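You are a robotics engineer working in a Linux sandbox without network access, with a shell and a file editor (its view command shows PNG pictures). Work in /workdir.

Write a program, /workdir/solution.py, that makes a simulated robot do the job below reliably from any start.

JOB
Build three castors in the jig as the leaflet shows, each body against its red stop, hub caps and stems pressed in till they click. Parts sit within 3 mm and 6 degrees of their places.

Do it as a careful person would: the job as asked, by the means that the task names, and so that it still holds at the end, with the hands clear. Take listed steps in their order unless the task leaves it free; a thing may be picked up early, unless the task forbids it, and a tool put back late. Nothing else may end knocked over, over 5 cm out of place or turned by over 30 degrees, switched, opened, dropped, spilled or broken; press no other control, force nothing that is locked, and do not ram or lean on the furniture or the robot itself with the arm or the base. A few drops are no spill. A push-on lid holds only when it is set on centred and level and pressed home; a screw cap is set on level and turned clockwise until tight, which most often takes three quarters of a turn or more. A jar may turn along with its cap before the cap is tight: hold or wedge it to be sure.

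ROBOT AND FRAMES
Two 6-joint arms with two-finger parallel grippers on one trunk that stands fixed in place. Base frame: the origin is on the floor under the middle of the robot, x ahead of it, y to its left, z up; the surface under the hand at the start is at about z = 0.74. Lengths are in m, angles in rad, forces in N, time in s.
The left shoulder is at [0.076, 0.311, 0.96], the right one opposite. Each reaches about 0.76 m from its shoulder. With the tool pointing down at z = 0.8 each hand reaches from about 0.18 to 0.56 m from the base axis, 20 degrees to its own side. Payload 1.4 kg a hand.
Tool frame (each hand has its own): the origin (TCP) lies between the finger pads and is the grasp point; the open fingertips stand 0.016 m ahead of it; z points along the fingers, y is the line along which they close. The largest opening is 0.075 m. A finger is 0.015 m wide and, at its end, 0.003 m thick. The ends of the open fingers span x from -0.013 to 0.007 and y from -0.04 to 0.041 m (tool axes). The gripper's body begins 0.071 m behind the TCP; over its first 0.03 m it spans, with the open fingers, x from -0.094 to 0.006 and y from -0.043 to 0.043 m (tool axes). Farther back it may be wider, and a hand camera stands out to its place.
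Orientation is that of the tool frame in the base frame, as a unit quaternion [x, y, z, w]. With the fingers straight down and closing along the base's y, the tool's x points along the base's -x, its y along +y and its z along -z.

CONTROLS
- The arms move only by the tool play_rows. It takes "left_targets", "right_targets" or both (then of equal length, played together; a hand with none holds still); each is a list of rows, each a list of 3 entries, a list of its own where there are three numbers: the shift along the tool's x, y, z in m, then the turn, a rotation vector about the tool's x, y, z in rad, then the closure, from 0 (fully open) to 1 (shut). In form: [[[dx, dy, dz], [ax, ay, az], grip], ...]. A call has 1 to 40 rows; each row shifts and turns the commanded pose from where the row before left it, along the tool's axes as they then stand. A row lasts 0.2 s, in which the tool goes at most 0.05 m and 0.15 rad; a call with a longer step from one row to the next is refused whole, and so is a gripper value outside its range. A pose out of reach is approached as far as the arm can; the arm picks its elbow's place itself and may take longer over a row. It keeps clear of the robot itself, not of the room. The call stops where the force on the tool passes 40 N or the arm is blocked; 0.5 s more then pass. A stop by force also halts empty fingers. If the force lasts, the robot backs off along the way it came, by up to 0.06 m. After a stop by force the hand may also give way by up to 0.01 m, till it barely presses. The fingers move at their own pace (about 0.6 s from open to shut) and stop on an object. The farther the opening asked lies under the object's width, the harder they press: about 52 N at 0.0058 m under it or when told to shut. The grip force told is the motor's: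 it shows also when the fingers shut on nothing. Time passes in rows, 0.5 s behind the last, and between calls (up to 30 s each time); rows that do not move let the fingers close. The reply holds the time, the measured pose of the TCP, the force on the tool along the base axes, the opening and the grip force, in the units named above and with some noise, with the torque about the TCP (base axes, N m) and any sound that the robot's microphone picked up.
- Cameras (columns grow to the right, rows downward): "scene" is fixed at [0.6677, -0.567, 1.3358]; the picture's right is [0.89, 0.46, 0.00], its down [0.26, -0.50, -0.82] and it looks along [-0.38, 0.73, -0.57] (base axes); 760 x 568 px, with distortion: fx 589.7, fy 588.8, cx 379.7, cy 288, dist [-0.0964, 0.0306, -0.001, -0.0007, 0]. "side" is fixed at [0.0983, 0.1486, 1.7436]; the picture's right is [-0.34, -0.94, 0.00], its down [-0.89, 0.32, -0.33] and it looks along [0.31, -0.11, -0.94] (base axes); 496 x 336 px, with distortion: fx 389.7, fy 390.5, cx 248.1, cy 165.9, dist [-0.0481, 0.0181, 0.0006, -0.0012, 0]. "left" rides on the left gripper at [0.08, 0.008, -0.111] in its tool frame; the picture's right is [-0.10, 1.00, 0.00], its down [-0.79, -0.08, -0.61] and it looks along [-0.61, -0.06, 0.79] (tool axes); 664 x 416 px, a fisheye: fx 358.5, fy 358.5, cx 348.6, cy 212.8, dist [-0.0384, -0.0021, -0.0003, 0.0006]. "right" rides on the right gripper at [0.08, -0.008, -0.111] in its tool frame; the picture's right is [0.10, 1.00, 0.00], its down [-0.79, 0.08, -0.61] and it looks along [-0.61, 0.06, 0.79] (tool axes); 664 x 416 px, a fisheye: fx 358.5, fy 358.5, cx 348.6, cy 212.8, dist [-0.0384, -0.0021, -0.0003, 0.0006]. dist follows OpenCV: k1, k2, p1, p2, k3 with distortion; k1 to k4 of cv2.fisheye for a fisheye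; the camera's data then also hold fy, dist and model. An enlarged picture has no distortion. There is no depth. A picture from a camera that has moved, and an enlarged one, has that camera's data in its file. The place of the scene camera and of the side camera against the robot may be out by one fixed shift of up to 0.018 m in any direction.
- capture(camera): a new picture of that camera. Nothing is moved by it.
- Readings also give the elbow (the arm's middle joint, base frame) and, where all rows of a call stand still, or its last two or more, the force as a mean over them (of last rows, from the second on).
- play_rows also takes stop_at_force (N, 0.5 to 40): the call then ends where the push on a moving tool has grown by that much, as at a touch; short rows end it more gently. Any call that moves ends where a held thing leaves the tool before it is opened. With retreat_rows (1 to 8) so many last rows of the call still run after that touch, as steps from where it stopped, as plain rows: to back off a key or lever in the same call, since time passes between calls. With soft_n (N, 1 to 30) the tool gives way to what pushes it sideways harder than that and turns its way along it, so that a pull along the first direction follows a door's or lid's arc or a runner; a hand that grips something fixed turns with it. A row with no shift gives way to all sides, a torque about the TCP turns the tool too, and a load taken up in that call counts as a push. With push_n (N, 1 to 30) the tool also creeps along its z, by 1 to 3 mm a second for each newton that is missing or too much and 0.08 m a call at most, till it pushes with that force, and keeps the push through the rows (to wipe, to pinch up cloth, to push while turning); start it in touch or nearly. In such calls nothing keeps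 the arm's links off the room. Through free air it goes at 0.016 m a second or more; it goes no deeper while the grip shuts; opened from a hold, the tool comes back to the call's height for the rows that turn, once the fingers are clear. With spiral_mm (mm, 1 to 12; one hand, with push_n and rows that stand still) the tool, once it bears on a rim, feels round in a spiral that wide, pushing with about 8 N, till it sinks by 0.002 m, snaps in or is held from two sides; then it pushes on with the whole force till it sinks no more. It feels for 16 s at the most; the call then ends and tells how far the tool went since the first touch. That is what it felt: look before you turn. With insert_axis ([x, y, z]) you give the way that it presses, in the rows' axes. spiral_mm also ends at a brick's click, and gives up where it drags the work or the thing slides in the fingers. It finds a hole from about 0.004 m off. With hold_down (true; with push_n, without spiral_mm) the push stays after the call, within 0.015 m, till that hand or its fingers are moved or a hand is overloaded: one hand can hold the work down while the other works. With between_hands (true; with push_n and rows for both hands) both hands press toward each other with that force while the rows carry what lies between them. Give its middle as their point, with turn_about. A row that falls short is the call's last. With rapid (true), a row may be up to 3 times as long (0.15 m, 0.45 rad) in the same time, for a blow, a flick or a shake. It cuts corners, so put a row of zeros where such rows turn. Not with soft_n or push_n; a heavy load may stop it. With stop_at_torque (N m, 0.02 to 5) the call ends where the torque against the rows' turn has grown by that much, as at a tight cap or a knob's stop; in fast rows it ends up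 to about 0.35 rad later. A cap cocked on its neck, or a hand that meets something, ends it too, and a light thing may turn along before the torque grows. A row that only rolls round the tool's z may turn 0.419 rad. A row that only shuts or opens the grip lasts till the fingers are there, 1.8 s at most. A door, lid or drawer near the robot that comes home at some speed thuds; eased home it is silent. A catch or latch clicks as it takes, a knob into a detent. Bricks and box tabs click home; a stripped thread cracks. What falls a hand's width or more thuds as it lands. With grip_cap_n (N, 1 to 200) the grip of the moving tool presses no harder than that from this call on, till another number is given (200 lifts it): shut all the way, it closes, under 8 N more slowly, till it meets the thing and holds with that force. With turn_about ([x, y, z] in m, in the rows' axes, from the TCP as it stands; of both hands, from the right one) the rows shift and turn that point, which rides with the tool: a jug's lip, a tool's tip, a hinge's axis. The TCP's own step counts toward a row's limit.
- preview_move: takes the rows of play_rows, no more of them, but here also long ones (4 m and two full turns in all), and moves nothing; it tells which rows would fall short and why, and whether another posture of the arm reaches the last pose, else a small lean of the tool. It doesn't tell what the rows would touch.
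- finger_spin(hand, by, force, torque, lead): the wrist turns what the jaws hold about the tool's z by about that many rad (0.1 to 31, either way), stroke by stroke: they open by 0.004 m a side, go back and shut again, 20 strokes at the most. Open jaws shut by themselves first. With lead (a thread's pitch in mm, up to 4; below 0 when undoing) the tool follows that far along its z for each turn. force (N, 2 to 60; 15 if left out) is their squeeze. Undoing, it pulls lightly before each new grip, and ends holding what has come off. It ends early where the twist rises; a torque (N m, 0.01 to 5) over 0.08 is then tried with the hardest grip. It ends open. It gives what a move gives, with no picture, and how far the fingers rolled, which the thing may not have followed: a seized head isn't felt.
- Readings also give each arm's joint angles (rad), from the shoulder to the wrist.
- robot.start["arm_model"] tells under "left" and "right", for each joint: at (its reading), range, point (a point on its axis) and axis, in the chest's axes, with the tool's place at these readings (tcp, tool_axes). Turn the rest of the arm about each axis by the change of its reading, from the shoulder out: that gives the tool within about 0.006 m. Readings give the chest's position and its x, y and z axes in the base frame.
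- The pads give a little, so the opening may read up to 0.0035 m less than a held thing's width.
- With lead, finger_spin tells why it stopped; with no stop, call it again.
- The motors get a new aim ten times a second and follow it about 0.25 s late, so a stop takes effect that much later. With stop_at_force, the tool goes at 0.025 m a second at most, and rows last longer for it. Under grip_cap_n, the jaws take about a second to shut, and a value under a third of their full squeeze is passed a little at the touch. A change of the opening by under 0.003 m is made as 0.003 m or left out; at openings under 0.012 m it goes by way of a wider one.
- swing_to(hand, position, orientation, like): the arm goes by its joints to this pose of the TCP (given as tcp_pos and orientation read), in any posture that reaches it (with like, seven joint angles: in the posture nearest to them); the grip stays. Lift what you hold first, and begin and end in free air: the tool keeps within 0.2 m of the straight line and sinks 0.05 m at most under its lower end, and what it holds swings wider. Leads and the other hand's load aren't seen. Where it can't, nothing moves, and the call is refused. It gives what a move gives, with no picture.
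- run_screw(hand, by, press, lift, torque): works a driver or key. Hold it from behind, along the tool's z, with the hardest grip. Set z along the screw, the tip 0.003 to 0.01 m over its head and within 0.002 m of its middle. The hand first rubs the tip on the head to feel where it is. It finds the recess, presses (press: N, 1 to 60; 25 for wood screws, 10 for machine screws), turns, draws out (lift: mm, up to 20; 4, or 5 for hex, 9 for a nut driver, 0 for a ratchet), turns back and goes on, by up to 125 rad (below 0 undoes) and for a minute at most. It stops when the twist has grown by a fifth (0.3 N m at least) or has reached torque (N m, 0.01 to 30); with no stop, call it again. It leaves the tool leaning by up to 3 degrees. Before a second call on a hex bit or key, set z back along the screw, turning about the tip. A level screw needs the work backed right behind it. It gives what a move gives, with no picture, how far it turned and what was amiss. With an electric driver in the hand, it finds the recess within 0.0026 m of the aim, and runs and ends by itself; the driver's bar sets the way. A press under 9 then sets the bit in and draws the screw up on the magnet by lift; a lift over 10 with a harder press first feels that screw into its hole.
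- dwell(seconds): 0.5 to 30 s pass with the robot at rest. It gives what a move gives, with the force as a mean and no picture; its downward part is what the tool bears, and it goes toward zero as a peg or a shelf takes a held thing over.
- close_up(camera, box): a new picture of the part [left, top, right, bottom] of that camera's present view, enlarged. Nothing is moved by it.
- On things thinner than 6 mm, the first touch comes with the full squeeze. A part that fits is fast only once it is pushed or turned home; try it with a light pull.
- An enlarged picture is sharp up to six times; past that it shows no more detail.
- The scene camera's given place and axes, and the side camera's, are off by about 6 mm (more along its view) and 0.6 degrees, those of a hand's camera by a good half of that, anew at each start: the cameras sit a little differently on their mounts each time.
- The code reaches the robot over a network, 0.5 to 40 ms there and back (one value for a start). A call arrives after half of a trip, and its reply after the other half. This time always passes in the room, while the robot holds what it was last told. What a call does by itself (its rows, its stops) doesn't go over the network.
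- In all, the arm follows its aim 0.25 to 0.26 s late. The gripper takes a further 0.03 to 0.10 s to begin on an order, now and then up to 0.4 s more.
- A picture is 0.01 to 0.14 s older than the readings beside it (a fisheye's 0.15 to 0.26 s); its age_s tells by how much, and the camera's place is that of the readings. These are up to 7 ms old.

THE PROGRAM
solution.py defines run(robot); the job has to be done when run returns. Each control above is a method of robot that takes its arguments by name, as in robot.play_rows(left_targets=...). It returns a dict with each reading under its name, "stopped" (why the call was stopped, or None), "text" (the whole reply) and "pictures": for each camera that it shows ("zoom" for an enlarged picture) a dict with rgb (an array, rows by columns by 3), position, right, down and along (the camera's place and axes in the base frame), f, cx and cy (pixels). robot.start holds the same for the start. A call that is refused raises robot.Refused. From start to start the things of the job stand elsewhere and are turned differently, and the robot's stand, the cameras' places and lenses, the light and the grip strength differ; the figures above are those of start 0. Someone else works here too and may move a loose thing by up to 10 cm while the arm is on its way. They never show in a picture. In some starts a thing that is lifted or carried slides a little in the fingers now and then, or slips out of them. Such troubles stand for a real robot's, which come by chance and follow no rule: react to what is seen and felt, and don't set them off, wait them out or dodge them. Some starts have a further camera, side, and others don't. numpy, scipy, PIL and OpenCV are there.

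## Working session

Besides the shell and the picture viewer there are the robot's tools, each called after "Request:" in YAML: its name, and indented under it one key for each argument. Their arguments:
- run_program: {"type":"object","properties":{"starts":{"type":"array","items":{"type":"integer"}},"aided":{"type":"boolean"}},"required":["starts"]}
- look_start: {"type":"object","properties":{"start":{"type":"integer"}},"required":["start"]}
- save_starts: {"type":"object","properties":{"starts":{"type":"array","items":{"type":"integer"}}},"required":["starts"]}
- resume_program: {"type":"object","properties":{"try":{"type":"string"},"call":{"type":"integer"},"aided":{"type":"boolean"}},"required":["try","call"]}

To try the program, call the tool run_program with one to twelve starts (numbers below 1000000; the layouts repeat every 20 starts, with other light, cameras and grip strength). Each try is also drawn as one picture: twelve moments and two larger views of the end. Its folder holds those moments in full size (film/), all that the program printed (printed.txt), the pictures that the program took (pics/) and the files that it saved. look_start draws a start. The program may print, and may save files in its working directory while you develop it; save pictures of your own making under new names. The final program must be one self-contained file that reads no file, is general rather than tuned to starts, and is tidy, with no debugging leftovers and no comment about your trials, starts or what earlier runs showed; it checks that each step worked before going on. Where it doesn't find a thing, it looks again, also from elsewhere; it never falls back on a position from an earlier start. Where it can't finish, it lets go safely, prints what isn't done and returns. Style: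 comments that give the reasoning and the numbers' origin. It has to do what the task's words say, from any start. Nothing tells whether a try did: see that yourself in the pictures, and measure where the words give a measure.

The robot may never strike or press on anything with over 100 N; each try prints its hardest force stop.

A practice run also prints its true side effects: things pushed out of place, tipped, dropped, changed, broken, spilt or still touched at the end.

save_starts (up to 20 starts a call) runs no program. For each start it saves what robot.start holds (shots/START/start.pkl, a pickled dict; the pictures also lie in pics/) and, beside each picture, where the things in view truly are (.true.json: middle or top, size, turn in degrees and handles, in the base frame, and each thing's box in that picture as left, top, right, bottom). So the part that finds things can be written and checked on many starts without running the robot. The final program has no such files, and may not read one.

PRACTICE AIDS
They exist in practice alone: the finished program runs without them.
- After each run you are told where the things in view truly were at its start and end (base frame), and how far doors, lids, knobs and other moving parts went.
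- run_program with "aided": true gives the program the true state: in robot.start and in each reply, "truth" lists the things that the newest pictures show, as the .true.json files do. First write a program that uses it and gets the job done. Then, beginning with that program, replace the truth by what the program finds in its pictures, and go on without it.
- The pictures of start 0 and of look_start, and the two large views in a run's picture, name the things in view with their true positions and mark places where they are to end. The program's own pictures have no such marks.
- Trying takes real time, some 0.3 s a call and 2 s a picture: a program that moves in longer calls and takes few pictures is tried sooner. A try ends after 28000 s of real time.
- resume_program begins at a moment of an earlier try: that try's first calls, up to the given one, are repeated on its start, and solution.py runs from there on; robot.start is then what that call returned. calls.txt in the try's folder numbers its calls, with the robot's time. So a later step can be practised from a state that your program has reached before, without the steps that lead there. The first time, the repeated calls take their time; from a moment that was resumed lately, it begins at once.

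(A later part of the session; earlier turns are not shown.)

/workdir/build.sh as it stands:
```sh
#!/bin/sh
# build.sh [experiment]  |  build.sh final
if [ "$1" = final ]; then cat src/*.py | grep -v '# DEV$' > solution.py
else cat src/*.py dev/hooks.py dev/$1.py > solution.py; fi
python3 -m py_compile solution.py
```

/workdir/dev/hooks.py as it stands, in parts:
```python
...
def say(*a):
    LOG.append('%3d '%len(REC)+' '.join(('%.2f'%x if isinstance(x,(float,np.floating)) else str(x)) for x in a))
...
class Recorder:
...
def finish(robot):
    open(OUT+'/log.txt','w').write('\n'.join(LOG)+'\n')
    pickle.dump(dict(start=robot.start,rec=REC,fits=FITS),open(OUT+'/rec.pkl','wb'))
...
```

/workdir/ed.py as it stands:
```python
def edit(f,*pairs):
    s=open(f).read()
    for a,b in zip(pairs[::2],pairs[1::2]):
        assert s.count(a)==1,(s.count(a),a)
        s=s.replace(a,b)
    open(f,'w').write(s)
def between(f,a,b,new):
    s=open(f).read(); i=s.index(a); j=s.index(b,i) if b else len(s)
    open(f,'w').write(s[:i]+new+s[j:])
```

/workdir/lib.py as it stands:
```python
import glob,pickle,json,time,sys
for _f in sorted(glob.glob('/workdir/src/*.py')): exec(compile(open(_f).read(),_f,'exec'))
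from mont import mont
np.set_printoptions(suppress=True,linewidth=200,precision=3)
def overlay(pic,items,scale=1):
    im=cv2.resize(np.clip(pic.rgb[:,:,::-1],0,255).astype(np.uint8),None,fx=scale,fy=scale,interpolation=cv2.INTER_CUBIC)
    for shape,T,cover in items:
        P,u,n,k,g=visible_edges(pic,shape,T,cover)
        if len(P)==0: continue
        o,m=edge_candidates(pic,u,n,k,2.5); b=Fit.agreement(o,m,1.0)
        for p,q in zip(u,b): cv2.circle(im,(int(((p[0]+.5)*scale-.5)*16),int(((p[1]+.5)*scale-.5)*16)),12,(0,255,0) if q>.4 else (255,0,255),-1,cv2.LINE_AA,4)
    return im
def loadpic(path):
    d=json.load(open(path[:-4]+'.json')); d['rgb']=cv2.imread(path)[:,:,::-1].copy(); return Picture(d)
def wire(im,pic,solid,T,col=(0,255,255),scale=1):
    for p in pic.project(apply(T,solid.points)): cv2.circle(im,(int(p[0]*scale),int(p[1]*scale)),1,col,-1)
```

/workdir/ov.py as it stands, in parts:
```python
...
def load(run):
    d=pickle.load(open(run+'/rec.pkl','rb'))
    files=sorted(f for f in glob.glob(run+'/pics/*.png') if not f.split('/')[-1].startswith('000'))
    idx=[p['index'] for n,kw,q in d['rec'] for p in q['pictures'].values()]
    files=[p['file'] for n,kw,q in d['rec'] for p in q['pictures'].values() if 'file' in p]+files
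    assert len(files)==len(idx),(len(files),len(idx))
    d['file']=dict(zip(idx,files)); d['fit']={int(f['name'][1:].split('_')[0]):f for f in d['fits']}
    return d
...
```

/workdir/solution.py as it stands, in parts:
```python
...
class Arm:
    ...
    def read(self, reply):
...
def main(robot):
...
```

```bash
cd /workdir && cat >> dev/hooks.py <<'E'
class Reached(BaseException): pass
class Replay:
    """Serves the first calls from an earlier try's record, then hands over to the live robot."""
    def __init__(self,folder,upto=None,live=None,stop=False):
        import glob,json
        d=pickle.load(open(folder+'/rec.pkl','rb')); self.start=d['start']; self.rec=d['rec'][:upto]; self.i=0; self.live=live; self.stop=stop
        self.Refused=live.Refused if live is not None else RuntimeError
        self.files=iter(d.get('files') or sorted(f for f in glob.glob(folder+'/pics/*.png') if not f.split('/')[-1].startswith('000')))
    def __getattr__(self,name):
        def call(**kw):
            if self.i>=len(self.rec):
                if self.live is None: raise Reached()
                return getattr(self.live,name)(**kw)
            n,k,q=self.rec[self.i]; self.i+=1
            assert n==name,('replay',self.i,n,name)
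            q=dict(q); q['pictures']={c:dict(p,file=f,rgb=cv2.imread(f)[:,:,::-1].copy()) for (c,p),f in zip(q['pictures'].items(),self.files)}
            return q
        return call
E
python3 - <<'E'
exec(open('/workdir/ed.py').read())
edit('/workdir/ov.py',"""    idx=[p['index'] for n,kw,q in d['rec'] for p in q['pictures'].values()]
""","""    idx=[p['index'] for n,kw,q in d['rec'] for p in q['pictures'].values()]
    files=[p['file'] for n,kw,q in d['rec'] for p in q['pictures'].values() if 'file' in p]+files
""")
E
cat > replay.py <<'E'
"""replay.py run [upto]: runs solution.py offline on a try's record"""
import sys,os
os.environ['NOTE_DIR']='/workdir/tmp'
exec(compile(open('/workdir/solution.py').read(),'solution.py','exec'))
r=Recorder(Replay(sys.argv[1],int(sys.argv[2]) if len(sys.argv)>2 else None))
try: main(r)
except Reached: say('end of record')
except Exception: say(traceback.format_exc())
finish(r)
E
./build.sh x1; time python3 replay.py runs/018_start0; diff tmp/log.txt runs/018_start0/log.txt | head; python3 - <<'E'
import pickle
d=pickle.load(open('/workdir/runs/018_start0/rec.pkl','rb'))
for i in (33,54,146,186,220): q=d['rec'][i-1][2]; print(i,d['rec'][i-1][0],q['left_opening'],q['left_finger_force'])
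print([ (i+1,q['left_opening'],q['left_finger_force']) for i,(n,k,q) in enumerate(d['rec']) if n=='play_rows' and q['left_finger_force']>10][::8])
E
sed -n '215,222p' runs/018_start0/calls.txt | cut -c1-150
```

```text
291a292
> 238 cpu 12.07
33 play_rows 0.0068 33.6
54 play_rows 0.0068 33.8
146 play_rows 0.0202 51.8
186 play_rows 0.0097 52.5
220 play_rows 0.0097 52.0
[(17, 0.0, 39.7), (40, 0.0068, 33.6), (56, 0.0068, 33.5), (78, 0.0484, 30.2), (103, 0.0211, 52.3), (125, 0.0488, 30.1), (151, 0.0202, 52.4), (167, 0.0202, 51.7), (175, 0.0202, 52.1), (199, 0.0097, 51.9), (210, 0.0097, 51.9), (221, 0.0097, 52.0), (229, 0.0097, 51.8)]
215 326.6 s play_rows
216 326.6 s close_up
217 329.8 s play_rows
218 329.8 s close_up
219 335.5 s play_rows
220 337.9 s play_rows
221 338.8 s play_rows
222 340.1 s play_rows
real	0m9.854s
user	0m10.875s
sys	0m0.192s
```

```bash
cd /workdir && ls && wc -l src/* dev/* && cat src/00_head.py src/10_shapes.py
```

```text
__pycache__
ba.py
build.sh
c1.py
c2.py
c3.py
dev
ed.py
f1.py
f2.py
f3.py
f4.py
f5.py
f6.py
f7.py
f8.py
g1.py
g2.py
g3.py
geo.py
jl.py
k1.py
lib.py
mont.py
ov.py
p1.py
p2.py
p3.py
p4.py
p5.py
p6.py
p7.py
pics
plan.py
replay.py
runs
shots
solution.py
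src
start0
t1.py
tmp
tr.py
v1.py
world.py
   102 src/00_head.py
   254 src/10_shapes.py
   182 src/20_vision.py
    49 src/25_search.py
   290 src/30_arm.py
   231 src/40_bench.py
   293 src/50_handling.py
   174 src/60_job.py
    73 dev/base.py
    35 dev/cam.py
    20 dev/e1.py
    33 dev/e2.py
    43 dev/e3.py
    34 dev/e4.py
    36 dev/e5.py
    28 dev/e6.py
    64 dev/hooks.py
    15 dev/x1.py
    19 dev/x2.py
    22 dev/x3.py
    26 dev/x4.py
    21 dev/x5.py
  2044 total
"""Builds three castors in the jig, in the order of the leaflet."""
import itertools

import cv2
import numpy as np
from scipy.spatial import ConvexHull
from scipy.spatial.transform import Rotation

MM = 0.001
DEG = np.pi / 180
EX, EY, EZ = np.eye(3)


# ---------------------------------------------------------------- rigid motions

def pose(R=np.eye(3), p=(0, 0, 0)):
    T = np.eye(4)
    T[:3, :3], T[:3, 3] = R, p
    return T


def shift(x, y, z):
    return pose(p=(x, y, z))


def moved(T, d):
    """T carried along by d, which is given in the frame that T is given in."""
    return pose(T[:3, :3], T[:3, 3] + d)


def inv(T):
    return pose(T[:3, :3].T, -T[:3, :3].T @ T[:3, 3])


def skew(v):
    return np.array([[0, -v[2], v[1]], [v[2], 0, -v[0]], [-v[1], v[0], 0]])


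def rot(v):
    return cv2.Rodrigues(np.array(v, float))[0]


def rotvec(R):
    return Rotation.from_matrix(R).as_rotvec()


def nudge(x):
    """The motion that six small numbers (shift, turn) stand for."""
    return pose(rot(x[3:]), x[:3])


def gap(A, B):
    """The six numbers with B = A @ nudge(...)."""
    D = inv(A) @ B
    return np.r_[D[:3, 3], rotvec(D[:3, :3])]


def adjoint(T):
    """Carries a nudge from T's own frame into the frame that T is given in."""
    R = T[:3, :3]
    return np.block([[R, skew(T[:3, 3]) @ R], [np.zeros((3, 3)), R]])


def apply(T, P):
    return np.asarray(P, float) @ T[:3, :3].T + T[:3, 3]


def unit(v):
    return v / (np.linalg.norm(v, axis=-1, keepdims=True) + 1e-12)


def norm(v):
    return float(np.linalg.norm(v))


def wrap(a):
    return (a + np.pi) % (2 * np.pi) - np.pi


def heading(v):
    return float(np.arctan2(v[1], v[0]))


def nearest_rotation(M):
    U, _, V = np.linalg.svd(M)
    return U @ V


def swing(a, b):
    """The shortest turn that takes direction a to direction b."""
    c = np.cross(a, b)
    return rot(unit(c) * np.arctan2(norm(c), np.dot(a, b)))


def flat(x, y, z, yaw=0.0):
    return pose(rot(EZ * yaw), (x, y, z))


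def spread(shift_sd, turn_sd):
    """Root of a pose's covariance, from standard deviations along and about its axes."""
    return np.diag(np.r_[np.broadcast_to(shift_sd, 3), np.broadcast_to(turn_sd, 3)])


# ---------------------------------------------------------------- shapes
# All sizes were measured in enlarged pictures of the hand's camera, scaled by the 50 mm wheel.

# What an edge is known by: weights on the step of log R, G, B from outside to inside, and the step
# that counts in full. Ratios of colours hardly change with shadow, exposure or colour cast.
ANY, BLUE, RED, DARK, GREY, BRASS, LIGHT = range(7)
EDGE_WEIGHTS = np.array([[0, 0, 0], [-1, 0, 1], [1, -1, 0], [-1 / 3] * 3, [-1, 0, 1], [1, 0, -1], [1 / 3] * 3])
EDGE_STEP = np.array([0.20, 0.35, 0.40, 0.30, 0.25, 0.35, 0.25])


class Solid:
    """A convex piece. It hides what is behind it, and the hands keep clear of it."""

    def __init__(self, corners, pitch=4 * MM):
        hull = ConvexHull(corners)
        self.planes = np.unique(np.round(hull.equations, 6), axis=0)
        self.corners = hull.points[hull.vertices]
        self.middle = (self.corners.min(0) + self.corners.max(0)) / 2
        self.radius = np.linalg.norm(self.corners - self.middle, axis=1).max()
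        points = [self.corners]
        for i, others in enumerate(hull.neighbors):
            for k, j in enumerate(others):
                if j > i and hull.equations[i, :3] @ hull.equations[j, :3] < 0.999:
                    a, b = hull.points[np.delete(hull.simplices[i], k)]
                    points.append(np.linspace(a, b, int(norm(b - a) / pitch) + 2)[1:-1])
        self.points = np.vstack(points)

    def distance(self, P):
        return (P @ self.planes[:, :3].T + self.planes[:, 3]).max(-1)

    def blocks(self, eye, P, margin):
        a = self.planes[:, :3] @ eye + self.planes[:, 3] - margin
        b = P @ self.planes[:, :3].T + self.planes[:, 3] - margin
        t = a / np.where(np.abs(a - b) < 1e-12, 1e-12, a - b)
        enter = np.where((a > 0) & (b <= 0), t, 0).max(1)
        leave = np.where((a <= 0) & (b > 0), t, 1).min(1)
        return (enter < leave) & ~((a > 0) & (b > 0)).any(1)


def drum(r, z0, z1, x=0.0, y=0.0):
    a = np.arange(16) * np.pi / 8
    return Solid(MM * np.array([(x + r * np.cos(t), y + r * np.sin(t), z) for t in a for z in (z0, z1)]))


def block(x0, x1, y0, y1, z0, z1, pitch=4 * MM):
    return Solid(MM * np.array(list(itertools.product((x0, x1), (y0, y1), (z0, z1))), float), pitch)


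class Shape:
    """A thing as the cameras see it: sampled edges, each between two faces, and its solids.

    An edge is an outline where just one of its faces is turned to the eye and a crease where both
    are. Each use is given as (kind of edge, coarsest picture that shows it in mm a pixel) or None.
    """

    def __init__(self, name, solids):
        self.name, self.solids = name, solids
        self.samples, self.limbs = np.zeros((0, 17)), []

    def add(self, P, along, face_a, face_b, outline, crease, group):
        uses = np.r_[outline or (0, 0), crease or (0, 0), group]
        columns = [np.broadcast_to(v, (len(P), 3)) for v in (P * MM, along, face_a, face_b)]
        self.samples = np.vstack([self.samples, np.hstack(columns + [np.tile(uses, (len(P), 1))])])

    def line(self, a, b, face_a, face_b, outline=None, crease=None, n=10, group=0):
        a, b = np.array(a, float), np.array(b, float)
        self.add(np.linspace(a, b, n + 2)[1:-1], unit(b - a), face_a, face_b, outline, crease, group)

    def circle(self, r, z, face_a, face_b, outline=None, crease=None, n=48, at=(0, 0), arc=(0, 360),
               frame=np.eye(4), group=0):
        """Faces are given as the (radial, axial) parts of their normals."""
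        a = np.radians(arc[0] + (np.arange(n) + 0.5) / n * (arc[1] - arc[0]))
        out = np.c_[np.cos(a), np.sin(a), 0 * a]
        R = frame[:3, :3]
        faces = [unit(out * f[0] + EZ * f[1]) @ R.T for f in (face_a, face_b)]
        self.add(apply(frame, out * r + [*at, z]), np.cross(EZ, out) @ R.T, *faces, outline, crease, group)

    def limb(self, r, z0, z1, kind, n=10, group=0):
        """The two sides of a cylinder about z, which wander with the eye."""
        self.limbs.append((r * MM, np.linspace(z0, z1, n) * MM, kind, group))

    def edges(self, eye, mm_per_pixel):
        """Points, tangents, outward directions, kinds and groups of the edges that face the eye."""
        S = self.samples
        P, along, A, B = S[:, :3], S[:, 3:6], S[:, 6:9], S[:, 9:12]
        view = unit(eye - P)
        fa, fb = (A * view).sum(1), (B * view).sum(1)
        outline = (fa * fb <= 0) & (S[:, 13] >= mm_per_pixel)
        # A crease beside a face seen edge-on runs into the next edge, so it needs some width.
        crease = (np.minimum(fa, fb) > 0.12) & (S[:, 15] >= mm_per_pixel)
        keep = outline | crease
        rows = [np.c_[P, along, np.where(outline[:, None], A + B, A - B),
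                      np.where(outline, S[:, 12], S[:, 14]), S[:, 16]][keep]]
        for r, z, kind, group in self.limbs:
            if np.hypot(*eye[:2]) > 1.5 * r:
                for side in (-1, 1):
                    a = heading(eye) + side * np.arccos(r / np.hypot(*eye[:2]))
                    out = np.array([np.cos(a), np.sin(a), 0])
                    rows.append(np.c_[out * r + np.outer(z, EZ), np.tile(np.r_[EZ, out, kind, group], (len(z), 1))])
        E = np.vstack(rows)
        for solid in self.solids:
            E = E[~solid.blocks(eye, E[:, :3], -0.7 * MM)]
        return E[:, :3], E[:, 3:6], E[:, 6:9], E[:, 9].astype(int), E[:, 10].astype(int)


UP, DOWN, OUT, IN, UP_OUT, DOWN_OUT, UP_IN = (0, 1), (0, -1), (1, 0), (-1, 0), (1, 1), (1, -1), (-1, 1)
ALWAYS = 9.0
PITCH = 90 * MM            # between nests, along the jig's y
PLATE = 10.2 * MM          # the jig's frame lies on the board, under the middle nest
BOARD = 8.5 * MM           # the board's top over the table's
NEST_FLOOR = PLATE + 2.8 * MM
AXLE_LENGTH, WHEEL_HEIGHT, BODY_HEIGHT, CAP_HEIGHT, STEM_LENGTH = 63 * MM, 17 * MM, 18 * MM, 12 * MM, 46 * MM
STEM_PIN = 20 * MM         # the plain end, up to the collar, goes into the body
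SOCKET = np.array([-40, -23, 9]) * MM


def jig_shape():
    top = PLATE / MM
    solids = [block(-50, 50, -144, 135, 0, top, 10 * MM)]
    for y in (-90, 0, 90):
        solids.append(block(2.5, 14.5, y - 39, y - 27, top, top + 35.5))
    s = Shape('jig', solids)
    s.rings = [drum(30, top, top + 9.2, y=y) for y in (-90, 0, 90)]
    for k, y in enumerate((-90, 0, 90)):
        ring = dict(at=(0, y), group=k)
        s.circle(29.94, top, OUT, DOWN, (BLUE, ALWAYS), **ring)
        s.circle(29.94, top + 9.2, UP, OUT, (BLUE, ALWAYS), (ANY, 0.25), **ring)
        s.circle(25.55, top + 8.3, UP_IN, IN, None, (ANY, 0.25), **ring)
        s.circle(10.57, top + 0.65, IN, DOWN, (BLUE, ALWAYS), n=24, **ring)
        # The stop's edges are rounded, which draws its outline in by 0.3 mm.
        corners = [(2.7, y - 38.9), (14.15, y - 38.9), (14.15, y - 27.1), (2.7, y - 27.1)]
        normals = [-EY, EX, EY, -EX]
        for i, (a, b) in enumerate(zip(corners, corners[1:] + corners[:1])):
            s.line((*a, top + 35.3), (*b, top + 35.3), EZ, normals[i], (RED, ALWAYS), n=6, group=k)
            s.line((*a, top + 11), (*a, top + 35), normals[i], normals[i - 1], (RED, ALWAYS), n=10, group=k)
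    return s


def wheel_shape():
    s = Shape('wheel', [drum(25, 1.8, 15.2), drum(23.2, 0, 17)])
    s.circle(21.15, 17, UP, IN, (LIGHT, ALWAYS), (LIGHT, ALWAYS), n=72)
    s.circle(23.2, 17, UP, UP_OUT, (ANY, ALWAYS), None)
    s.circle(25, 15.2, UP_OUT, OUT, (ANY, ALWAYS), (ANY, 0.3))
    s.circle(25, 1.8, OUT, DOWN_OUT, (ANY, ALWAYS))
    s.circle(23.2, 0, DOWN_OUT, DOWN, (ANY, 0.3))
    s.circle(9, 17.1, UP, OUT, (ANY, 0.3), None, n=24)
    s.circle(4.35, 15.9, UP_IN, IN, (LIGHT, 0.3), (LIGHT, 0.3), n=20)
    s.limb(25, 3, 14, ANY, 6)
    return s


def body_shape():
    """Origin in the bore on the underside; the socket looks along -x."""
    a, b = np.array([-26.1, -12.2]), np.array([2.0, -22.3])
    arc = [heading(p) % (2 * np.pi) + side * np.arccos(20 / norm(p)) for p, side in ((b, 1), (a, -1))]
    arc[0] -= 2 * np.pi
    tb, ta = [20 * np.array([np.cos(t), np.sin(t)]) for t in arc]
    rim = [20 * np.array([np.cos(t), np.sin(t)]) for t in np.linspace(*arc, 11)] + [a, b]
    s = Shape('body', [Solid(MM * np.array([(*p, z) for p in rim for z in (0, 18)])), block(-40, 2, -34, -12, 0, 18)])
    s.circle(19.75, 18, UP, OUT, (DARK, ALWAYS), (ANY, 0.3), n=48, arc=np.degrees(arc))
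    s.circle(19.92, 0.4, OUT, DOWN, (DARK, ALWAYS), n=48, arc=np.degrees(arc))
    chain = [ta, a, (-40, -12.2), (-40, -34), (2, -34), b, tb]
    normals = [unit(np.array([q[1] - p[1], p[0] - q[0], 0])) for p, q in zip(chain, chain[1:])]
    for p, q, face in zip(chain, chain[1:], normals):
        n = int(norm(np.subtract(q, p)) / 1.8)
        s.line((*p, 18) - 0.12 * face, (*q, 18) - 0.12 * face, EZ, face, (DARK, ALWAYS), (ANY, 0.3), n)
        s.line((*p, 0.25), (*q, 0.25), face, -EZ, (DARK, ALWAYS), None, n)
    for i in (2, 3, 4):
        corner = np.array(chain[i]) - 0.3 * (normals[i] + normals[i - 1])[:2]
        s.line((*corner, 0), (*corner, 18), normals[i], normals[i - 1], (DARK, ALWAYS), n=8)
    s.circle(4.66, 18, UP, IN, (LIGHT, 0.7), (LIGHT, 0.3), n=24)
    s.circle(5.2, -0.3, UP, IN, (ANY, 0.3), (ANY, 0.3), n=32, frame=pose(rot(-EY * np.pi / 2), SOCKET / MM), group=1)
    return s


def axle_shape():
    """Origin under the head, z towards the tip."""
    s = Shape('axle', [drum(10, 0, 2.5), drum(4, 0, 63)])
    s.circle(9.93, 0.25, OUT, DOWN, (ANY, ALWAYS), (ANY, 0.3), n=32, group=1)
    s.circle(9.93, 2.25, UP, OUT, (ANY, ALWAYS), (ANY, 0.3), n=32, group=1)
    s.circle(4, 61.4, UP_OUT, OUT, (ANY, ALWAYS), (ANY, 0.3), n=16, group=2)
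    s.circle(2.5, 63, UP, UP_OUT, (ANY, ALWAYS), (ANY, 0.3), n=16, group=2)
    s.limb(4, 5, 60, ANY, 24)
    return s


def cap_shape():
    s = Shape('cap', [drum(11, 0, 8.5), drum(9.5, 8, 11)])
    s.circle(10.95, 0.3, OUT, DOWN, (RED, ALWAYS))
    s.circle(10.97, 8.1, (1, 0.4), OUT, (RED, ALWAYS), None)
    s.circle(9.5, 11, UP, (1, 0.4), (RED, ALWAYS), (ANY, 0.15))
    s.limb(10.92, 1, 7.5, RED, 6)
    return s


def stem_shape():
    """Origin at the end with the brass ring, z towards the plain end."""
    s = Shape('stem', [drum(5.5, 0.5, 24), drum(8, 23.6, 26), drum(5, 26, 45.5)])
    s.circle(4.5, 0, DOWN_OUT, DOWN, (ANY, ALWAYS), (ANY, 0.3), n=20)
    s.circle(5.52, 1, OUT, DOWN_OUT, (ANY, ALWAYS), (ANY, 0.3), n=20)
    s.circle(5.55, 5.05, (1, -0.01), (1, 0.01), None, (BRASS, ALWAYS), n=24, group=1)
    s.circle(5.55, 8.1, (1, 0.01), (1, -0.01), None, (BRASS, ALWAYS), n=24, group=1)
    s.circle(8, 23.6, OUT, DOWN, (ANY, ALWAYS), (ANY, 0.3), n=32)
    s.circle(8, 25.7, UP, OUT, (ANY, ALWAYS), (ANY, 0.3), n=32)
    s.circle(4.95, 44.6, UP_OUT, OUT, (ANY, ALWAYS), None, n=20, group=2)
    s.circle(3.5, 46, UP, UP_OUT, (ANY, ALWAYS), None, n=20, group=2)
    s.limb(5.53, 2, 22, ANY, 12)
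    s.limb(5.02, 28, 44, ANY, 10, group=2)
    return s


JIG, WHEEL, BODY, AXLE, CAP, STEM = jig_shape(), wheel_shape(), body_shape(), axle_shape(), cap_shape(), stem_shape()


# A finger's cross-sections in the tool frame: z, x of its back, y of its pad and of its outside (mm).
FINGER = [(16, -6, 0, 2.0), (-13, -32.5, 0.4, 7.5), (-41, -60, 1.8, 18.5), (-71, -94, 2.5, 25)]
FINGER_FRONT = 6
FINGER_TIP = 16 * MM
WIDEST = 75 * MM


def finger_solids(side):
    rings = [[(x, side * y, z) for x in (FINGER_FRONT, back) for y in (pad, outside)] for z, back, pad, outside in FINGER]
    return [Solid(MM * np.array(a + b, float), pitch) for a, b, pitch in zip(rings, rings[1:], (2 * MM, 4 * MM, 6 * MM))]


FINGERS = {side: finger_solids(side) for side in (-1, 1)}
# The slide, the wrist, the camera's boom and the camera (either hand's).
PALM = [block(-96, 8, -43, 43, -93, -71, 8 * MM), block(-125, -13, -33, 33, -250, -93, 15 * MM),
        block(-15, 80, -14, 14, -130, -116, 8 * MM), block(70, 110, -22, 22, -142, -103, 8 * MM)]


def hand_solids(opening):
    """(solid, pose in the tool frame) for the whole hand."""
    return ([(s, shift(0, side * opening / 2, 0)) for side in (-1, 1) for s in FINGERS[side]]
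            + [(s, np.eye(4)) for s in PALM])


def open_fingers_shape():
    """The outline of the wide open fingers, by which the camera's true place on the hand is found."""
    s = Shape('fingers', [])
    outline = [((5.7, 2.3, 14), (5.7, 6.9, -12), (1, 0, 0), (-0.5, 1, 0.2), 16),
               ((5.7, 8.3, -16), (5.7, 17.4, -38), (1, 0, 0), (-0.5, 1, 0.4), 12),
               ((5, 0.45, 15.8), (-5, 0.25, 15.8), (0, -1, 0), (0, 0, 1), 10),
               ((-7, 0, 14.5), (-28, 0.7, -8), (0, -1, 0), (-1, 0, 1), 20)]
    for side in (-1, 1):
        at, flip = EY * side * WIDEST / 2 / MM, np.array([1, side, 1])
        for a, b, face_a, face_b, n in outline:
            s.line(at + flip * a, at + flip * b, flip * face_a, flip * face_b, (DARK, ALWAYS), n=n, group=side)
    return s


OPEN_FINGERS = open_fingers_shape()
```

```bash
cd /workdir && cat src/20_vision.py src/25_search.py
```

```text
# ---------------------------------------------------------------- pictures

class Picture:
    def __init__(self, data):
        self.rgb = np.asarray(data['rgb'], np.float32)
        self.height, self.width = self.rgb.shape[:2]
        self.read_pose = pose(nearest_rotation(np.column_stack([data[k] for k in ('right', 'down', 'along')])),
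                              data['position'])
        self.f = np.array([data['f'], data.get('fy', data['f'])])
        self.centre = np.array([data['cx'], data['cy']])
        self.model, self.k = data.get('model'), data.get('dist')

    def project(self, P):
        """Pixels of points given in the camera's frame (right, down, along)."""
        x, y, z, k = P[..., 0], P[..., 1], P[..., 2], self.k
        if self.model == 'fisheye':
            r = np.hypot(x, y) + 1e-12
            t = np.minimum(np.arctan2(r, z), 1.6)
            s = t * (1 + t**2 * (k[0] + t**2 * (k[1] + t**2 * (k[2] + t**2 * k[3])))) / r
            x, y = x * s, y * s
        else:
            x, y = x / np.maximum(z, MM), y / np.maximum(z, MM)
            if self.model == 'radial':
                r2 = x * x + y * y
                s = 1 + r2 * (k[0] + r2 * (k[1] + r2 * k[4]))
                x, y = (x * s + 2 * k[2] * x * y + k[3] * (r2 + 2 * x * x),
                        y * s + k[2] * (r2 + 2 * y * y) + 2 * k[3] * x * y)
        return np.stack([x, y], -1) * self.f + self.centre

    def rays(self, pixels):
        m = (np.asarray(pixels, float) - self.centre) / self.f
        guess = m.copy()
        for _ in range(10):
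            if self.model == 'fisheye':
                t = np.linalg.norm(guess, axis=-1, keepdims=True)
                ray = np.concatenate([unit(guess) * np.sin(t), np.cos(t)], -1)
            else:
                ray = np.concatenate([guess, np.ones_like(guess[..., :1])], -1)
            guess += m - (self.project(ray) - self.centre) / self.f
        return unit(ray)

    def shows(self, P, border=4):
        u = self.project(P)
        inside = ((u >= border) & (u < [self.width - border, self.height - border])).all(-1)
        # The fisheye's image circle ends about 61 degrees off its axis.
        return inside & (unit(P)[..., 2] > np.cos(60 * DEG))

    def sample(self, pixels):
        grid = np.ascontiguousarray(pixels, np.float32)
        return cv2.remap(self.rgb, grid, None, cv2.INTER_LINEAR, borderMode=cv2.BORDER_REPLICATE)


def hidden(P, cover, margin=0.7 * MM):
    """Which points (camera frame) lie behind any of the (solid, pose in the camera frame) pairs."""
    out = np.zeros(len(P), bool)
    rays, depth = unit(P), np.linalg.norm(P, axis=1)
    for solid, T in cover:
        c, reach = apply(T, solid.middle), solid.radius + margin
        along = rays @ c
        near = ~out & (c @ c - along**2 < reach**2) & (along - reach < depth) & (along + reach > 0)
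        if near.any():
            back = inv(T)
            out[near] = solid.blocks(back[:3, 3], apply(back, P[near]), margin)
    return out


def visible_edges(picture, shape, T, cover):
    """The shape's edges in this picture: points, pixels, outward normals in the picture, kinds, groups."""
    eye = inv(T)[:3, 3]
    P, along, out, kind, group = shape.edges(eye, norm(eye) / picture.f[0] / MM)
    C = apply(T, P)
    keep = picture.shows(C)
    keep[keep] = ~hidden(C[keep], cover)
    P, C, along, out = P[keep], C[keep], along[keep] @ T[:3, :3].T, out[keep] @ T[:3, :3].T
    u = picture.project(C)
    tangent = unit(picture.project(C + 0.1 * MM * along) - u)
    normal = tangent[:, ::-1] * [-1, 1]
    normal *= np.where(((picture.project(C + 0.1 * MM * out) - u) * normal).sum(1) < 0, -1, 1)[:, None]
    return P, u, normal, kind[keep], group[keep]


def edge_candidates(picture, u, normal, kind, reach):
    """For each sample the few best colour steps along its normal: their offsets and merits (0 to 1)."""
    s = np.arange(-np.ceil(reach) - 3, np.ceil(reach) + 3.1, 0.5)
    line = u[:, None] + s[:, None] * normal[:, None]
    tangent = (normal[:, ::-1] * [-1, 1])[:, None]
    colour = sum(picture.sample(line + k * tangent) for k in (-1.2, 0, 1.2)) / 3
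    colour = cv2.GaussianBlur(colour, (9, 1), 1.2)
    # The place is taken from the plain slope, since that of the logarithm leans to the dark side.
    slope = np.linalg.norm(np.gradient(colour, axis=1), axis=2)
    log = np.log(colour + 10)
    step = np.roll(log, 4, 1) - np.roll(log, -4, 1)
    merit = np.where((kind == ANY)[:, None], np.abs(step).max(2), np.einsum('nkc,nc->nk', step, EDGE_WEIGHTS[kind]))
    before, after = np.roll(slope, 1, 1), np.roll(slope, -1, 1)
    peak = (slope >= before) & (slope > after) & (np.abs(s) <= reach)
    merit = np.where(peak, np.maximum(merit / EDGE_STEP[kind][:, None] - 0.2, 0), 0)
    offset = s + 0.25 * (before - after) / np.minimum(before - 2 * slope + after, -1e-6)
    best = np.argsort(-merit, axis=1)[:, :5]
    return np.take_along_axis(offset, best, 1), np.tanh(1.5 * np.take_along_axis(merit, best, 1))


class Fit:
    """A shape's pose in the camera's frame, fitted to the edges in pictures taken from one place.

    T is the pose, cov its covariance (own frame), count the number of edge samples that should
    show and share the part of them that is borne out by the pictures.
    """

    def __init__(self, pictures, shape, guess, root, cover=()):
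        self.pictures, self.shape, self.guess, self.root, self.cover = pictures, shape, guess, root, cover
        self.T, self.cov, self.count, self.share = guess, root @ root.T, 0, 0.0
        self.borne, self.groups = np.zeros(0), np.zeros(0, int)
        z = np.zeros(root.shape[1])
        doubt = np.eye(len(z))
        for stage in range(5):
            found = self.search(z, doubt, 2.5)
            if found is None:
                return
            J, offset, merit, blur = found
            starts = [(z, max(blur / 4, 1.0))]
            if blur > 2.5:
                # The pose is unsure by more than the edges lie apart: set out from the best of many tries.
                tries = np.random.default_rng(stage).normal(size=(300, len(z))) @ doubt.T * 1.2
                width = max(blur / 3, 1.5)
                few = slice(None, None, max(1, len(J) // 150))
                agreed = self.agreement(offset[few] - (tries @ J[few].T)[..., None], merit[few], width).sum(1)
                starts += [(z + tries[i], width) for i in np.argsort(-agreed)[:5]]
            results = [self.settle(J, offset + (J @ z)[:, None], merit, z0, width, max(0.6, blur / 8))
                       for z0, width in starts]
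            _, new, information = max(results, key=lambda r: r[0])
            step = np.abs(J @ (new - z)).max()
            z, doubt = new, doubt * min(0.4, 1.0 / blur if step < 4 else 0.4)
            if blur < 2.5 and step < 0.7:
                break
        found = self.search(z, doubt * 0, 2.5)
        if found is not None:
            self.T, self.cov = guess @ nudge(root @ z), root @ np.linalg.inv(information) @ root.T
            # The same without the guess, for what the pictures tell by themselves.
            self.own_cov = root @ np.linalg.inv(information - 0.999 * np.eye(len(z))) @ root.T
            self.borne = self.agreement(found[1], found[2], 1.0)
            self.count, self.share = len(self.borne), float(self.borne.mean())

    def share_of(self, group):
        return float(self.borne[self.groups == group].mean()) if (self.groups == group).any() else 0.0

    @staticmethod
    def agreement(residual, merit, width):
        return (merit * np.exp(-0.5 * (residual / width)**2)).max(-1)

    def search(self, z, doubt, least):
        T = self.guess @ nudge(self.root @ z)
        parts, groups, blur = [], [], 0.0
        for picture in self.pictures:
            P, u, normal, kind, group = visible_edges(picture, self.shape, T, self.cover)
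            if len(P) < 4:
                continue
            J = np.column_stack([((picture.project(apply(T @ nudge(e), P)) - u) * normal).sum(1)
                                 for e in np.eye(6) * 1e-5]) / 1e-5 @ self.root
            sd = np.percentile(np.linalg.norm(J @ doubt, axis=1), 80)
            parts.append((J, *edge_candidates(picture, u, normal, kind, min(least + 2.5 * sd, 45))))
            groups.append(group)
            blur = max(blur, min(sd, 18))
        if sum(map(len, groups)) < 12:
            return None
        self.groups = np.concatenate(groups)
        return (*[np.vstack(p) for p in zip(*parts)], blur)

    def settle(self, J, offset, merit, z, width, final):
        """Least squares in which each sample leans to its nearest good candidate, ever more narrowly."""
        # Neighbouring samples err alike, so all of them together count as 60 free ones at most.
        worth = min(1.0, 60 / len(J))
        for w in np.r_[np.geomspace(max(width, final), final, 6), final, final]:
            residual = offset - (J @ z)[:, None]
            lean = merit * np.exp(-0.5 * (residual / (1.5 * w))**2)
            lean /= lean.sum(1, keepdims=True) + 0.15
            scale = worth / min(w, 1.5)**2
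            information = scale * (J.T * lean.sum(1)) @ J + np.eye(len(z))
            z = z + np.linalg.solve(information, scale * J.T @ (lean * residual).sum(1) - z)
        score = worth * self.agreement(offset - (J @ z)[:, None], merit, 1.5 * final).sum() - 0.25 * z @ z
        return score, z, information


# ---------------------------------------------------------------- searching

TABLE_Z = 0.74    # in the base frame, as the task gives it; only the first search leans on it


def ground_grid(x0, x1, y0, y1, step, z):
    x, y = np.meshgrid(np.arange(x0, x1, step), np.arange(y0, y1, step))
    return np.stack([x, y, np.full_like(x, z)], -1)


def peaks(score, count, apart):
    """Index pairs of the highest spots of a map, at least so many cells apart."""
    score, out = score.copy(), []
    for _ in range(count):
        i, j = np.unravel_index(np.argmax(score), score.shape)
        out.append((i, j))
        score[max(i - apart, 0):i + apart + 1, max(j - apart, 0):j + apart + 1] = -np.inf
    return out


def find_jig(picture, camera, cover=()):
    """The best Fit of the jig anywhere in a picture whose camera is roughly at this base frame pose."""
    step = 3 * MM
    grid = ground_grid(0.1, 0.9, -0.55, 0.65, step, TABLE_Z + BOARD + PLATE + 6 * MM)
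    P = apply(inv(camera), grid)
    colour = np.log(picture.sample(picture.project(P)) + 10)
    blue = np.clip(colour[..., 2] - colour[..., 0], 0, 1) * picture.shows(P)
    r = np.hypot(*np.mgrid[-14:15, -14:15]) * step / MM

    def mean(low, high):
        band = ((r >= low) & (r < high)).astype(np.float32)
        return cv2.filter2D(blue.astype(np.float32), -1, band / band.sum())

    # A nest is a blue ring, round a bare middle, on a bare plate; a blue floor has neither.
    ring = cv2.dilate(np.clip(mean(13, 28) - 0.75 * mean(33, 42) - 0.25 * mean(0, 8), 0, None), np.ones((3, 3)))
    yaws = np.arange(-90, 90, 4) * DEG
    rows = []
    for yaw in yaws:
        d = np.array([-np.sin(yaw), np.cos(yaw)]) * PITCH / step
        rows.append(sum(np.sqrt(cv2.warpAffine(ring, np.c_[np.eye(2), k * d], ring.shape[::-1])) for k in (-1, 0, 1)))
    rows = np.array(rows)
    fits = []
    for i, j in peaks(rows.max(0), 3, 12):
        for about in (0, np.pi):
            guess = inv(camera) @ flat(*grid[i, j, :2], TABLE_Z + BOARD, yaws[rows[:, i, j].argmax()] + about)
            depth = np.r_[unit(inv(guess)[:3, 3]) * 15 * MM, 0, 0, 0]
            fits.append(Fit([picture], JIG, guess, np.c_[spread(3 * MM, 2.5 * DEG), depth], cover))
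    return max(fits, key=lambda f: f.share**2 * f.count)
```

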